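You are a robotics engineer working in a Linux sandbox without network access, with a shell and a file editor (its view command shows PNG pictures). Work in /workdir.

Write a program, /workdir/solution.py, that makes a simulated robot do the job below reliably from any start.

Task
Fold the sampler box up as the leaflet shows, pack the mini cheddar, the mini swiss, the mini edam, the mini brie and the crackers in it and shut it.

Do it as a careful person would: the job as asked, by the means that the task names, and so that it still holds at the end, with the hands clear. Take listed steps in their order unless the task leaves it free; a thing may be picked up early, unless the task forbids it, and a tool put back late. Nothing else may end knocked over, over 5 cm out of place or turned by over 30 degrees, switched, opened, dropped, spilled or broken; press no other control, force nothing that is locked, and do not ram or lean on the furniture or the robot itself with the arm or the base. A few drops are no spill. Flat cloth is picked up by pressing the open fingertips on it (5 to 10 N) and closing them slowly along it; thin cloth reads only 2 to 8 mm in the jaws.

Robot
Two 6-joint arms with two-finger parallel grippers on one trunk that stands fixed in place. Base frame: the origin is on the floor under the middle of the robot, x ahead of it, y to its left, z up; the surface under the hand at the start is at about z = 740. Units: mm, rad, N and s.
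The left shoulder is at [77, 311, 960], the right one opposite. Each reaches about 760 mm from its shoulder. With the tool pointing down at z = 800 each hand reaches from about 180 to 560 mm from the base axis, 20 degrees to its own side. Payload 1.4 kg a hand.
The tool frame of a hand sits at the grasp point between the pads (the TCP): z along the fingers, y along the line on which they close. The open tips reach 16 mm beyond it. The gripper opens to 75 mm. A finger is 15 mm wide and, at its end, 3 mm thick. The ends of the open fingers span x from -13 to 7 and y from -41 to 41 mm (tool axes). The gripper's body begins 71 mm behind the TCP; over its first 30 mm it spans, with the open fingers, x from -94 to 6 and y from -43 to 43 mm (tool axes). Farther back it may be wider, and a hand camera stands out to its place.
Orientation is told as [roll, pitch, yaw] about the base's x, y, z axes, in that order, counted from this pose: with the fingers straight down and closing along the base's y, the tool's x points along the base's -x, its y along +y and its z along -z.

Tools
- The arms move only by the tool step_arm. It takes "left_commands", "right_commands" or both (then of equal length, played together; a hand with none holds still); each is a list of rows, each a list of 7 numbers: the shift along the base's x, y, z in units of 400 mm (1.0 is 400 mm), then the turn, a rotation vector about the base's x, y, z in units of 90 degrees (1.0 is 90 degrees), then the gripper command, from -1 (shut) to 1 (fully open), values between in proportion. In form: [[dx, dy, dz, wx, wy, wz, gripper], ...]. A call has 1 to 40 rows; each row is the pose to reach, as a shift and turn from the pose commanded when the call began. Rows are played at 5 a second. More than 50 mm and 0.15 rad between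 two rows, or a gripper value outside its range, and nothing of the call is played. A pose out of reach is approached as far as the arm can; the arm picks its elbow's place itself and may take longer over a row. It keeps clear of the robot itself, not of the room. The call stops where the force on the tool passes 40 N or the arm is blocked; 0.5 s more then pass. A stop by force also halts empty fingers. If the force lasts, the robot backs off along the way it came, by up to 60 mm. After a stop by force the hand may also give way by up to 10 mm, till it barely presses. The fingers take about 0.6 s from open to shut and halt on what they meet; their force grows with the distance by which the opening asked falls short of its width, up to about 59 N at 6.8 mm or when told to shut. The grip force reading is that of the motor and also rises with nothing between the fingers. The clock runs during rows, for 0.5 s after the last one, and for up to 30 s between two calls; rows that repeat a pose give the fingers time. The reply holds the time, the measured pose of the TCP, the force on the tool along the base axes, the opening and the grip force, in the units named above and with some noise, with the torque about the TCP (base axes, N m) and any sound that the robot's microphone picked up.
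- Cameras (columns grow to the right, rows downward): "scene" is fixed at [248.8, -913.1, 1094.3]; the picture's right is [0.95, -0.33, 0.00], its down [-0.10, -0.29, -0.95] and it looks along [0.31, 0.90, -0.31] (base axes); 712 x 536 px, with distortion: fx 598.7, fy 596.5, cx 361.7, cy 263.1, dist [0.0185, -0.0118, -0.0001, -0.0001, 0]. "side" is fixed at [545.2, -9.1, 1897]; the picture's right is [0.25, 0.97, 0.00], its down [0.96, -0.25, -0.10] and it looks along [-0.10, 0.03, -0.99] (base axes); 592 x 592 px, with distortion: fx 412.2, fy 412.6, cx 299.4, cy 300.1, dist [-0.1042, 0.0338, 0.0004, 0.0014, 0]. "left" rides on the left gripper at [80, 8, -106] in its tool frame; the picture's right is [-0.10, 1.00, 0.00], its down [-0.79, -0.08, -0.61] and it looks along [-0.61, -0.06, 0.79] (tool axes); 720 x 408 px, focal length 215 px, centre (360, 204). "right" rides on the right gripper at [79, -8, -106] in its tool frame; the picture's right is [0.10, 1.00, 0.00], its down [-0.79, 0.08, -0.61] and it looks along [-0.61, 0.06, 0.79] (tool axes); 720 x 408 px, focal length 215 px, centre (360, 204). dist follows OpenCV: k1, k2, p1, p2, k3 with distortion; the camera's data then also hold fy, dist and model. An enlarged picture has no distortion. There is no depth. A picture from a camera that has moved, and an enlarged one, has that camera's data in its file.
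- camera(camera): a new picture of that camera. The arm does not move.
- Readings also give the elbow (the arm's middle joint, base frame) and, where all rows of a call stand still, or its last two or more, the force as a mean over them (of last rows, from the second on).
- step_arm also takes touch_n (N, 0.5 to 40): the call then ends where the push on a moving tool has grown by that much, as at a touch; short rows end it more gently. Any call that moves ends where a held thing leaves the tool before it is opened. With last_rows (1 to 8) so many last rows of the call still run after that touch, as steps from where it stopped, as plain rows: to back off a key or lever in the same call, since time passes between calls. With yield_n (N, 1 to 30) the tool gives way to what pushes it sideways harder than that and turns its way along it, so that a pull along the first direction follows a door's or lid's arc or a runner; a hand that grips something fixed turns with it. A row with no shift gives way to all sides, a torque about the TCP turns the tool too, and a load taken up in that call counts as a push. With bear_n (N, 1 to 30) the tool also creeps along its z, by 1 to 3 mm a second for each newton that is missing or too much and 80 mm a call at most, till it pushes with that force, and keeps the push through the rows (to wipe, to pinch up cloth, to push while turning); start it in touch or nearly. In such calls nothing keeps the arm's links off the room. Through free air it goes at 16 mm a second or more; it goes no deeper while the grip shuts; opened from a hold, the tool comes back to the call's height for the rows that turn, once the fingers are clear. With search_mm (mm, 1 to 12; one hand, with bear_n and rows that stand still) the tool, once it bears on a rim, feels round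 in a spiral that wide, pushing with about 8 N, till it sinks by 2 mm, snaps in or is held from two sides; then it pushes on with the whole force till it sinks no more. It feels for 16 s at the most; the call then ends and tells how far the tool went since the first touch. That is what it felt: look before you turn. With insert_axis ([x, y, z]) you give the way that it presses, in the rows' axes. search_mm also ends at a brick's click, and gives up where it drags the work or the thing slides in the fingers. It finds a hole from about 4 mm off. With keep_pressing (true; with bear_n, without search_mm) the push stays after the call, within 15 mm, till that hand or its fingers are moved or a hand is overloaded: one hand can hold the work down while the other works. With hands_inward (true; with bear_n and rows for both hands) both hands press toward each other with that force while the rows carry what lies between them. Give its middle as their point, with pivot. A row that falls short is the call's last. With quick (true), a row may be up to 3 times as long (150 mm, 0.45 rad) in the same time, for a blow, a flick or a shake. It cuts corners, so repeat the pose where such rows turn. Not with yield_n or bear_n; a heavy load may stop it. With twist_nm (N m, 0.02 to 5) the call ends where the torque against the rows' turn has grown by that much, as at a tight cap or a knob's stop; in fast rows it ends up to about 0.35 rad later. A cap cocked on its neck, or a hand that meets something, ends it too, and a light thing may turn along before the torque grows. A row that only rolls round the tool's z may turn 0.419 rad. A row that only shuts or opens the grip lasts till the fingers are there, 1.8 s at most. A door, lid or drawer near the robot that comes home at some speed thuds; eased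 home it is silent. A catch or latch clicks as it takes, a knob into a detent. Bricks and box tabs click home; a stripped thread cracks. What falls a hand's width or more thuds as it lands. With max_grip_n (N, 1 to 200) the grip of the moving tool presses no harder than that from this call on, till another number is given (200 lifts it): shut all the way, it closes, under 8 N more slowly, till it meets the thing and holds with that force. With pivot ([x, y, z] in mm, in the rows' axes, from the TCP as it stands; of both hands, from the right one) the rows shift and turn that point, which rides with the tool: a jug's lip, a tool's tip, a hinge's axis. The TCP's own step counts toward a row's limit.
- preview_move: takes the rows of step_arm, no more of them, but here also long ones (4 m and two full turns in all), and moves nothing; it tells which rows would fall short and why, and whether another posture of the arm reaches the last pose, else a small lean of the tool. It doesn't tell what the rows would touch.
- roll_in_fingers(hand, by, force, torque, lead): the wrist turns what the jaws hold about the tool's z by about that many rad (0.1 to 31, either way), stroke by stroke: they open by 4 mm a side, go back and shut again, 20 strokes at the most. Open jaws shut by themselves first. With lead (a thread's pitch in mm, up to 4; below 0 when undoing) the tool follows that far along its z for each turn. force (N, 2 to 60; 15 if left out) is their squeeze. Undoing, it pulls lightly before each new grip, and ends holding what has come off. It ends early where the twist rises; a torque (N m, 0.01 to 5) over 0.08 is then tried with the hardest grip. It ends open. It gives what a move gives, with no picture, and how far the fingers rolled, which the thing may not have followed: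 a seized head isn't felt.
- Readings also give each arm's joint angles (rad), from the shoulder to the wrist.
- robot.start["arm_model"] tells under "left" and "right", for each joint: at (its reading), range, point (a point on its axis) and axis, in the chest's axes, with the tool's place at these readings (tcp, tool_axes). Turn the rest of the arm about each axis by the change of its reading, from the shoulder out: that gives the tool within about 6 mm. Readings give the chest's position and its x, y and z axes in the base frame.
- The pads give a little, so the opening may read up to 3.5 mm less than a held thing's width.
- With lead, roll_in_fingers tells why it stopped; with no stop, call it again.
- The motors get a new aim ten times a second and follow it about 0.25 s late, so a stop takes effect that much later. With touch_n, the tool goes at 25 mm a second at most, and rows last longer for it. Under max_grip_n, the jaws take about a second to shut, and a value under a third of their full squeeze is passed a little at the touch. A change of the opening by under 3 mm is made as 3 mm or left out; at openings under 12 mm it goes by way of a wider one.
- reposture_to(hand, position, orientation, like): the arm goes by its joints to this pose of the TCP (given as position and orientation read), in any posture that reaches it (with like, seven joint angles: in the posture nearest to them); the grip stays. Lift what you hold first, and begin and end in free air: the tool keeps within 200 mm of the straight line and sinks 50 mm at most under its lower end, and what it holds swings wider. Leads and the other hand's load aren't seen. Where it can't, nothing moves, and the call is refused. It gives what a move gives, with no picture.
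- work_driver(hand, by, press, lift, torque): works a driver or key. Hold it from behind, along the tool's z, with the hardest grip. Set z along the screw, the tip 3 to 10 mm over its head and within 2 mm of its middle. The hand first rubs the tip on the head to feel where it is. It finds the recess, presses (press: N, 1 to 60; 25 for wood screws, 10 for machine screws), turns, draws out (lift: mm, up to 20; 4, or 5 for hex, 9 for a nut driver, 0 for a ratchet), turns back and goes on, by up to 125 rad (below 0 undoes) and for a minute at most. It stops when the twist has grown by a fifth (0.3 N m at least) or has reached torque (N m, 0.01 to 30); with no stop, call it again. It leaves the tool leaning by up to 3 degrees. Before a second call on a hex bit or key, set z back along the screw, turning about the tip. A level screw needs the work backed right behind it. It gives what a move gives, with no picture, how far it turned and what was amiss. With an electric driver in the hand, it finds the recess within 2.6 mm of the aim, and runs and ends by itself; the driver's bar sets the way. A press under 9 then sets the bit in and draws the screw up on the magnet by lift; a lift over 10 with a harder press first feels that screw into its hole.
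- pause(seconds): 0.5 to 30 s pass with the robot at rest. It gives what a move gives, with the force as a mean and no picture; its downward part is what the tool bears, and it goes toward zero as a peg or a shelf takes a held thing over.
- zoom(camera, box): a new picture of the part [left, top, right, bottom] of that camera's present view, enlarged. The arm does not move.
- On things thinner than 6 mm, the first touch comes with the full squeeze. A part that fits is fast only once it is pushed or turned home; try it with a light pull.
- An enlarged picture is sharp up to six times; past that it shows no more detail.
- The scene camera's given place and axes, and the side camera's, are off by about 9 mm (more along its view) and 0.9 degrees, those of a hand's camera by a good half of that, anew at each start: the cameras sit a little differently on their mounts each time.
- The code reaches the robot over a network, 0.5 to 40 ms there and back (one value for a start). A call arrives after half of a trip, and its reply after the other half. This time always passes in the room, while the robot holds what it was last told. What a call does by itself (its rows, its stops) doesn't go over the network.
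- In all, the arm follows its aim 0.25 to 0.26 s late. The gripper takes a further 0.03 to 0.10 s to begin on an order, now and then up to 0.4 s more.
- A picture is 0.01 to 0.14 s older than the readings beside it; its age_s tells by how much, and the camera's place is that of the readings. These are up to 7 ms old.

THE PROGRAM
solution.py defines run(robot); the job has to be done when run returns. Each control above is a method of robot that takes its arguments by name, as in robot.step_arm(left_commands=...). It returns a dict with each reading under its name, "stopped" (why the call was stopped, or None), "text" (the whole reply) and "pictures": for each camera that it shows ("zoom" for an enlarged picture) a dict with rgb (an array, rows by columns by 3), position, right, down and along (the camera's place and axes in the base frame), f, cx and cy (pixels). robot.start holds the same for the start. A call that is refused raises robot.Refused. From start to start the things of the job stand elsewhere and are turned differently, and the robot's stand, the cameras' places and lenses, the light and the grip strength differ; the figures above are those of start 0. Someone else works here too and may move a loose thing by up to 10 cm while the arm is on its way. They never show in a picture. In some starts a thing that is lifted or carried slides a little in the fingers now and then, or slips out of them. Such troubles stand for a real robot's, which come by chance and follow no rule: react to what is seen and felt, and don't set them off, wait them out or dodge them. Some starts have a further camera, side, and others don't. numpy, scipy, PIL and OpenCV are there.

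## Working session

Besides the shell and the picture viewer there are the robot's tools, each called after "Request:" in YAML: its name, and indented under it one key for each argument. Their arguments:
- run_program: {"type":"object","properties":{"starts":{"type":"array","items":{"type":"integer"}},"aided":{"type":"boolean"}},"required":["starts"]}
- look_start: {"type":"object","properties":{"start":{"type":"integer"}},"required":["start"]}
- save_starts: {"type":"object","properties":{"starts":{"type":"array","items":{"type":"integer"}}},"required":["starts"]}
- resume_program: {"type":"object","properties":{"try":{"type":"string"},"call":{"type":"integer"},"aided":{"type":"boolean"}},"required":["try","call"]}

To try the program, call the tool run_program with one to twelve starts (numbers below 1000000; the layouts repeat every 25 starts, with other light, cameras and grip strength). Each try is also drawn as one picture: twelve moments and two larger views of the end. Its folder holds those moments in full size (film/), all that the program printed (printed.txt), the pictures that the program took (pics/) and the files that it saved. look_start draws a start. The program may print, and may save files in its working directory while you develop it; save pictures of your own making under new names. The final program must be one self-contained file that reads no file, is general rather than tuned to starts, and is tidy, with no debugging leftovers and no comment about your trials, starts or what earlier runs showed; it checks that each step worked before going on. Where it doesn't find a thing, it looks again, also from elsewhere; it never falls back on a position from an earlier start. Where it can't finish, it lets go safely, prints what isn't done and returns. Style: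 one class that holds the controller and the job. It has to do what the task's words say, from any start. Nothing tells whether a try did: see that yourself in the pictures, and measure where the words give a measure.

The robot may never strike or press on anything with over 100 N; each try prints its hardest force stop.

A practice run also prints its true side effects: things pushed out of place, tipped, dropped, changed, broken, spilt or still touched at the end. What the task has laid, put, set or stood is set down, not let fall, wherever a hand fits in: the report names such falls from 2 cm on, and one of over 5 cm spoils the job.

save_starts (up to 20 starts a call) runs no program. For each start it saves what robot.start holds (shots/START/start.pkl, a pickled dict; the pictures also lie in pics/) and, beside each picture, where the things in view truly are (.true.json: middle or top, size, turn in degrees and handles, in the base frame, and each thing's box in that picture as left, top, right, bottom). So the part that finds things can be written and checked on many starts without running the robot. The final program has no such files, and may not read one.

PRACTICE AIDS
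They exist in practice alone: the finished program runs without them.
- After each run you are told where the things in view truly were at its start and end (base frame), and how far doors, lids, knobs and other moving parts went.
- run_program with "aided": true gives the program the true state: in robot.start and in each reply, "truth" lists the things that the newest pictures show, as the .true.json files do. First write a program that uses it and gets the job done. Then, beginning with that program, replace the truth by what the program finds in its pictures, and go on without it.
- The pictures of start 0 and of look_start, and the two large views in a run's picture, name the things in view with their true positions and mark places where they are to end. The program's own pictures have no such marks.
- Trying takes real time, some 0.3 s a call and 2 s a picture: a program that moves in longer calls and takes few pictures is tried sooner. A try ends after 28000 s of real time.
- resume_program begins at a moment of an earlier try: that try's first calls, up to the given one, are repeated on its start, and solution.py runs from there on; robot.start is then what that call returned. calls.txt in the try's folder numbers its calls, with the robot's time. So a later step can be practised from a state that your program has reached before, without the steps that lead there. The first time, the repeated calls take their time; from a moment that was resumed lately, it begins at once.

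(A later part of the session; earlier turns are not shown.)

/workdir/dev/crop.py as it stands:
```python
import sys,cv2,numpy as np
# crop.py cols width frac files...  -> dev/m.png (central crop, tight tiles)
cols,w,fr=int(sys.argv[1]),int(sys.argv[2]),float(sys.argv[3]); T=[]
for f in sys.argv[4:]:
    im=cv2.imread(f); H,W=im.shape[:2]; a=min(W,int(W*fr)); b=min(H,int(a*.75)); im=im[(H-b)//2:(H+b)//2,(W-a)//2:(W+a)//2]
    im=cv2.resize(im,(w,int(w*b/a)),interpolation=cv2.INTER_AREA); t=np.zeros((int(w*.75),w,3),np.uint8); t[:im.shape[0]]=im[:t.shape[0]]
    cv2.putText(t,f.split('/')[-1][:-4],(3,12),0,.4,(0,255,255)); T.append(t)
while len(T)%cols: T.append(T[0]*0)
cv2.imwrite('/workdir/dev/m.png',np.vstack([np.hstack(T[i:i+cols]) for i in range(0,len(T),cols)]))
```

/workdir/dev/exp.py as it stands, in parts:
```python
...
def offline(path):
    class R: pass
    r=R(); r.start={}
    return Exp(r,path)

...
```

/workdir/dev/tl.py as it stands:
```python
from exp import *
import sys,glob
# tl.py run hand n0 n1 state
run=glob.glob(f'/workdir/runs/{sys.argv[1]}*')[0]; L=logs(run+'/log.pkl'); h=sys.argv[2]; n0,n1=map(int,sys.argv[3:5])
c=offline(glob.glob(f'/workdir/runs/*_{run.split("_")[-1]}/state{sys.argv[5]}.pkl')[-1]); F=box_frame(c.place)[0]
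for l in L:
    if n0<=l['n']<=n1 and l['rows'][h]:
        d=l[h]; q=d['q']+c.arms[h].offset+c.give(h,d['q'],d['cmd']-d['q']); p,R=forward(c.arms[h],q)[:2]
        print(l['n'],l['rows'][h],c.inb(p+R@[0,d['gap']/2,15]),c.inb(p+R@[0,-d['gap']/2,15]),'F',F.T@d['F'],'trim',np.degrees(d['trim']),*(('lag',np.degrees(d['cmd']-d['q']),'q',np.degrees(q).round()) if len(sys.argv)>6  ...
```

```bash
cd /workdir; head -32 runs/045_start22/printed.txt | cut -c1-170; R=runs/045_start22/pics; python3 dev/crop.py 4 320 1 $(ls $R/*.png | head -12) ; cp dev/m.png dev/m2.png;  ls $R | grep png | tr '\n' ' '
```

```text
fold side- 2.3 left 1.1 {along: -80, flip: 1, skew: 0, lean: 5, pitch: 30} right 2.6 {spot: (20, 0), heading: 336, pitch: -15}
  settled [0.9 0.  0. ]
   {'side-': 117} miss [-2.3 -1.3  2.5] F [-5.9 -0.5  3.3] gap 42 fear-=-0 side-=114 bear-=0 
   {'side-': 131} miss [-12.6   0.3   5. ] F [-5.9 -1.3  5.7] gap 42 fear-=-0 side-=114 bear-=0 
   {'side-': 144} miss [-23.3   2.    6.1] F [-8.2 -2.5 14.4] gap 42 fear-=-0 side-=114 bear-=0 
   {'side-': 158} miss [-35.4   5.    7.5] F [-11.4  -2.5  18.8] gap 43 fear-=-0 side-=114 bear-=0 
   {'side-': 158} miss [-35.8   4.7   6.6] F [-10.6  -2.7  18.2] gap 43 fear-=-0 side-=114 bear-=0 
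side+=12 top=1 inner=4 flap=14 fear-=-1 side-=56 bear-=-1 box [395.0, 14.0, 742.0] -179.0 tilt 0
SAVED  272 t 240.7
fold side+ 2.3 left 0.9 {along: -40, flip: -1, skew: 0, lean: 15, pitch: 15} right 2.1 {spot: (-55, 70), heading: 264, pitch: 0}
  settled [-0.2  0.9  0.2]
   {'side+': 117} miss [-3.9 -2.3  0.1] F [ 5.  -4.3  4.5] gap 43 fear+=0 side+=120 bear+=0 
   {'side+': 131} miss [-2.4 -0.8  0.3] F [ 2.2 -3.3  4.7] gap 43 fear+=0 side+=132 bear+=0 
   {'side+': 144} miss [ 0.7 -1.6  2.4] F [ 6.6 -3.7 14.4] gap 43 fear+=-11 side+=141 bear+=-11 
   {'side+': 158} miss [ 2.2 -1.5  6.8] F [ 7.5 -5.2 27. ] gap 43 fear+=-32 side+=149 bear+=-32 
   {'side+': 158} miss [-2.2 -0.6 -0.9] F [ 4.7 -1.8 24.3] gap 43 fear+=-78 side+=161 bear+=-78 
fear+=-37 side+=84 top=1 inner=4 flap=14 bear+=-37 fear-=-1 side-=56 bear-=-1 box [396.0, 15.0, 742.0] -179.0 tilt 0
SAVED  333 t 294.5
ear bear+ 2.0 right 1.0 {lean: 0, pitch: 0, flip: 1, skew: 0} left 2.9 {spot: (-50, -20), heading: 24, pitch: 30}
  settled [ 0.4 -0.3  0.6]
fear+=-37 side+=82 top=1 inner=4 flap=14 bear+=69 fear-=-1 side-=56 bear-=-1 box [402.0, 26.0, 742.0] 180.0 tilt 0
SAVED  374 t 337.9
ear bear- 1.5 right 0.6 {lean: 0, pitch: -15, flip: 1, skew: 0} left 1.0 {spot: (50, 115), heading: 264, pitch: 30}
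  settled [-0.2 -0.  -1. ]
fear+=-37 side+=82 top=1 inner=4 flap=14 bear+=69 fear-=-1 side-=72 bear-=87 box [402.0, 27.0, 742.0] 180.0 tilt 0
SAVED  423 t 383.2
ear fear+ 2.5 left 1.2 {lean: 0, pitch: 0, flip: -1, skew: 0} right 1.6 {spot: (-50, 20), heading: 144, pitch: 30}
  settled [0.9 0.1 0.2]
fear+=75 side+=81 top=1 inner=4 flap=14 bear+=69 fear-=-1 side-=72 bear-=87 box [402.0, 27.0, 742.0] -180.0 tilt 0
SAVED  468 t 427.5
ear fear- 3.1 left 0.9 {lean: 0, pitch: 0, flip: -1, skew: 0} right 1.8 {spot: (50, -115), heading: 216, pitch: 30}
  settled [1.9 0.1 2.6]
234_zoom.png 235_zoom.png 262_zoom.png 263_zoom.png 266_zoom.png 267_zoom.png 273_zoom.png 274_zoom.png 281_zoom.png 282_zoom.png 287_zoom.png 288_zoom.png 309_zoom.png 336_zoom.png 337_zoom.png 340_zoom.png 341_zoom.png 344_zoom.png 345_zoom.png 348_zoom.png 349_zoom.png 352_zoom.png 353_zoom.png 373_zoom.png 417_zoom.png 468_zoom.png 515_zoom.png 564_zoom.png 588_zoom.png 622_zoom.png 623_zoom.png 632_zoom.png 633_zoom.png 640_zoom.png 641_zoom.png 646_zoom.png 647_zoom.png 652_zoom.png 653_zoom.png 660_zoom.png 661_zoom.png 664_zoom.png 665_zoom.png 668_zoom.png 669_zoom.png 672_zoom.png 673_zoom.png 681_zoom.png 
```

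View /workdir/runs/045_start22/film.png

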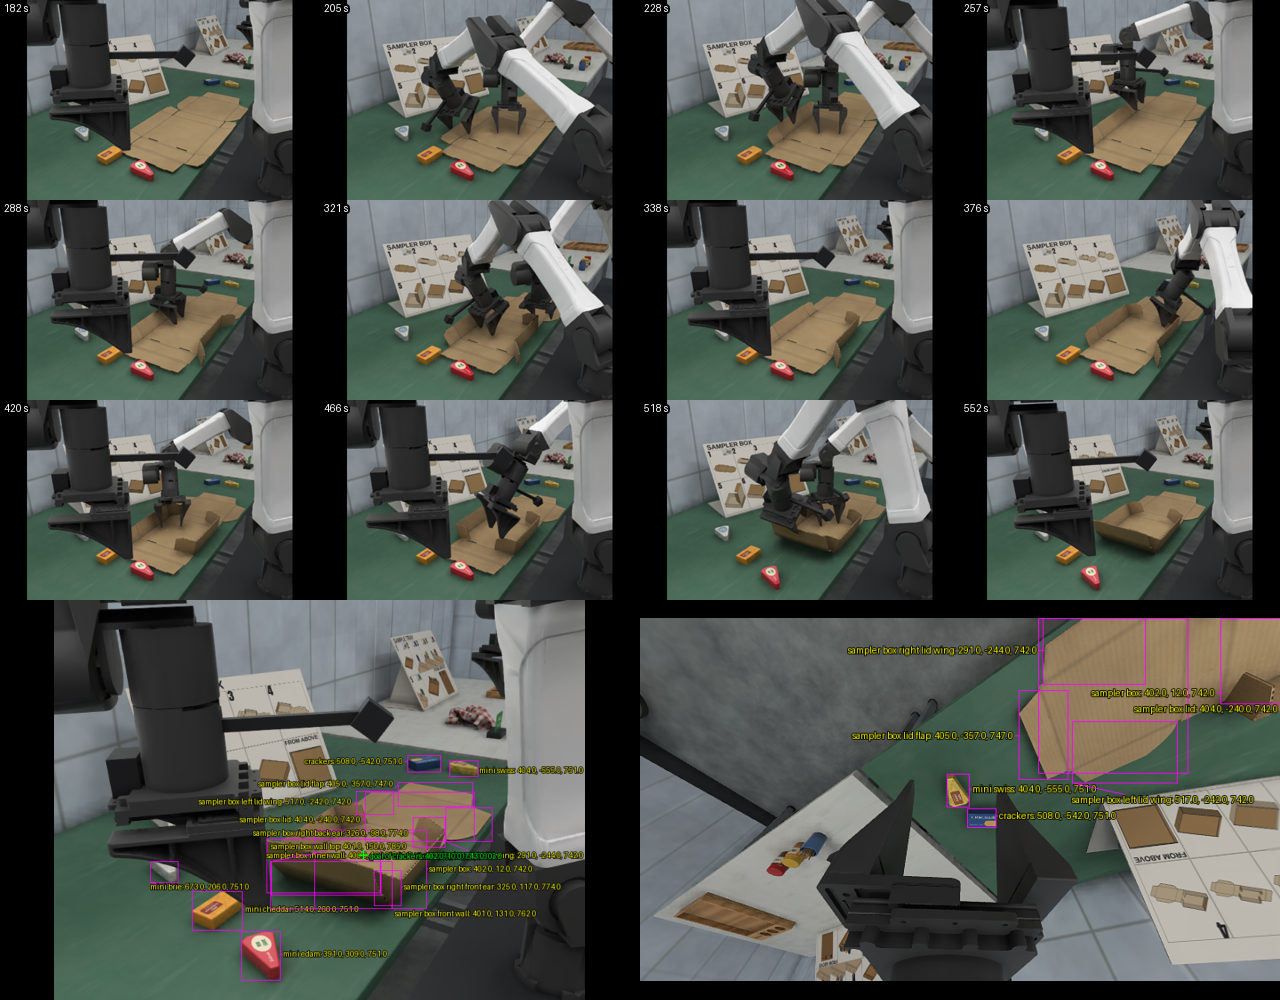

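```bash
cd /workdir/dev; python3 tl.py 045 left 228 256 202 1; python3 -c "
from exp import *
c=offline('/workdir/runs/045_start22/state272.pkl'); print(np.degrees(c.arms['left'].range).T)"; cd ..;  R=runs/045_start22/pics; python3 dev/crop.py 4 320 1 $R/{262,263,281,282}_zoom.png
```

```text
231 2 [-81.9 -75.   43. ] [-40.3 -75.1  44.6] F [-5.9 -1.3  5.7] trim [ 0.3  0.4 -0.7 -3.6  0.2 -0.7] lag [1.5 1.1 2.6 4.7 0.  2.2] q [ 21.  45.  86.  41.  60. -68.]
235 2 [-84.5 -74.1  41. ] [-42.5 -74.2  41.7] F [-7.3 -1.1  8.5] trim [ 0.4  0.6 -0.5 -2.8  0.  -0.3] lag [ 1.8  2.6  3.6  7.9 -1.7  2.9] q [ 21.  45.  87.  39.  61. -68.]
237 3 [-85.6 -73.2  36.8] [-43.4 -73.4  36.9] F [-8.2 -2.5 14.4] trim [ 0.5  0.6 -0.4 -2.1 -0.2 -0.1] lag [ 2.3  5.6  4.8 12.2 -1.8  4. ] q [ 21.  45.  88.  36.  61. -68.]
241 2 [-87.1 -72.4  35.9] [-44.9 -72.5  35.7] F [-9.1 -1.8 15.4] trim [ 0.8  0.6 -0.1 -0.7 -0.5  0.4] lag [ 2.3  5.8  5.6 14.1 -1.3  4. ] q [ 21.  45.  89.  36.  61. -68.]
243 2 [-88.6 -72.2  34.2] [-46.2 -72.3  33.5] F [-11.3  -1.2  16.3] trim [ 0.9  0.6  0.1 -0.5 -0.7  0.4] lag [ 2.6  6.3  6.5 15.7 -1.   4.5] q [ 21.  45.  89.  34.  61. -68.]
245 2 [-92.5 -70.3  29.5] [-49.9 -70.6  27.7] F [-11.4  -2.5  18.8] trim [ 1.1  0.6  0.5  0.3 -1.   0.7] lag [ 2.8  7.9  7.2 18.9 -1.2  5.1] q [ 21.  45.  90.  32.  61. -68.]
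249 7 [-92.6 -70.5  28.7] [-49.9 -70.8  26.2] F [-13.2  -1.3  14.9] trim [ 1.3 -0.1  0.8  2.2 -1.5  1.1] lag [ 2.8  5.7  6.4 22.  -2.2  5.5] q [ 22.  45.  91.  30.  62. -68.]
251 7 [-92.8 -70.6  28.5] [-50.3 -70.9  26.2] F [-10.6  -2.7  18.2] trim [ 1.4  0.3  0.2  4.8 -2.3  1.5] lag [ 2.8  7.8  5.5 23.9 -3.   5.7] q [ 22.  45.  91.  31.  62. -68.]
255 2 [-74.9 -72.9  26.1] [-32.7 -72.9  28.3] F [-6.2 -0.5  2.9] trim [ 1.4 -0.3  0.2  7.1 -3.1  1.8] lag [ 1.1  2.8  2.1 14.1 -3.5  3.6] q [ 22.  46.  88.  38.  61. -68.]
[[-148.  -88.    2.  -88.    2. -118.]
 [ 173.  118.  175.   88.  178.  118.]]
```

View /workdir/dev/m.png

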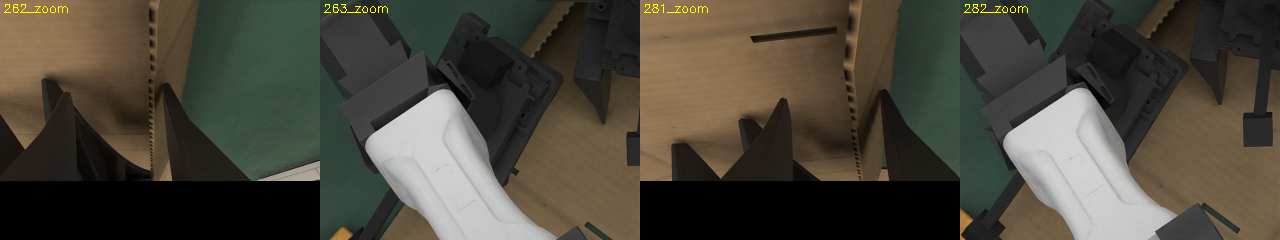

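```bash
cd /workdir/dev; python3 tl.py 045 right 336 366 333 | cut -c1-110; python3 tl.py 045 left 336 342 333 | cut -c1-110
```

```text
339 22 [158.4 129.7  76.8] [142.8 129.6  76.6] F [-0.1 -0.2  1. ] trim [0. 0. 0. 0. 0. 0.]
341 3 [156.6 130.4  48.9] [141.  130.4  48.8] F [0.4 0.4 1. ] trim [-0.1 -0.2 -0.3  0.   0.3  0.2]
343 3 [154.9 128.2  29.8] [139.3 128.2  29.9] F [-0.4  0.1  1.3] trim [-0.1 -0.2 -0.3 -0.2  0.1  0.1]
345 2 [145.5 134.2  30.8] [130.1 134.4  30.8] F [1.8 2.  0. ] trim [-0.1  0.  -0.5  0.   0.1  0.1]
347 2 [131.5 139.9  34.1] [116.1 140.   34.3] F [ 1.3  0.6 -0.7] trim [ 0.2 -0.1 -0.3 -0.1  0.2  0. ]
349 2 [123.1 148.4  33.8] [103.7 148.3  34. ] F [1.9 1.7 1.1] trim [ 0.2 -0.1  0.3 -0.1 -0.2 -0. ]
351 2 [124.6 145.2  34.2] [ 83.6 145.2  33.9] F [2.9 1.4 1.5] trim [ 0.2  0.1  0.   0.6 -0.3  0.2]
353 2 [140.4 146.4  38. ] [ 82.9 147.3  35.2] F [3.8 3.  3.2] trim [-0.   0.3 -0.2  0.9  0.3  0.1]
355 2 [149.4 147.1  41.1] [ 83.7 149.4  37. ] F [4.9 7.3 4.4] trim [ 0.   0.4 -0.5 -1.4  0.2 -0.4]
357 2 [150.2 146.7  41.9] [ 84.3 150.   38. ] F [ 3.5 13.2  7.9] trim [ 0.4  0.5 -1.2 -5.4 -1.  -1.3]
359 3 [132.4 115.2  39.7] [ 72.9 115.   38.5] F [ 7.4 10.7  7.8] trim [  1.3   0.5  -2.1 -10.   -3.   -2.1]
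361 2 [117.2 105.8  39.4] [ 71.4 105.8  37.8] F [7.9 8.8 9.8] trim [  0.9   0.5  -1.9 -10.2  -4.1  -2.1]
363 1 [108.9 103.4  39.1] [ 70.5 103.3  37.5] F [ 9.4  8.4 12. ] trim [  0.6   0.7  -1.7 -10.3  -3.5  -1.9]
365 7 [94.  94.9 36.5] [77.3 94.8 36.9] F [1.7 8.1 9.2] trim [  0.4   0.8  -1.4 -10.3  -3.   -1.8]
337 9 [-75.5  -3.2   7.1] [-16.5 -31.1   7.4] F [ 1.2 -0.1 21.1] trim [0. 0. 0. 0. 0. 0.]
```

```bash
cd /workdir; wc -l dev/*.py; cat solution.py
```

```text
    20 dev/band.py
   585 dev/core.py
     9 dev/crop.py
    36 dev/errmodel.py
    22 dev/errmodel2.py
    98 dev/exp.py
    14 dev/geo.py
    54 dev/handfit.py
    26 dev/ident.py
    29 dev/jc.py
   307 dev/job.py
    92 dev/lib.py
    52 dev/model.py
    17 dev/montage.py
   217 dev/plan.py
    21 dev/rect.py
     5 dev/t1.py
    14 dev/t2.py
    10 dev/t_cal.py
    15 dev/t_core.py
    10 dev/t_edge.py
     8 dev/t_g4.py
    30 dev/t_guard.py
    30 dev/t_guard2.py
    24 dev/t_guard3.py
     9 dev/t_plan.py
    16 dev/t_tips.py
    14 dev/tips.py
     9 dev/tl.py
    12 dev/truths.py
  1805 total
import sys
sys.path.insert(0,'/workdir/dev')
from exp import *
def run(robot):
    c=resume(robot); c.sync()
    def done(): c.sync(); print(c.tang(),c.tbox()); c.save()
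    c.watch=3; c.fold('side-',158); done()
    c.fold('side+',158); done()
    c.watch=0
    for n,t in (('bear+',175),('bear-',175),('fear+',140),('fear-',140)): c.fold_ear(n,t); done()
    c.lift('inner',55); done()
    c.watch=2
    c.roll(); done()
```

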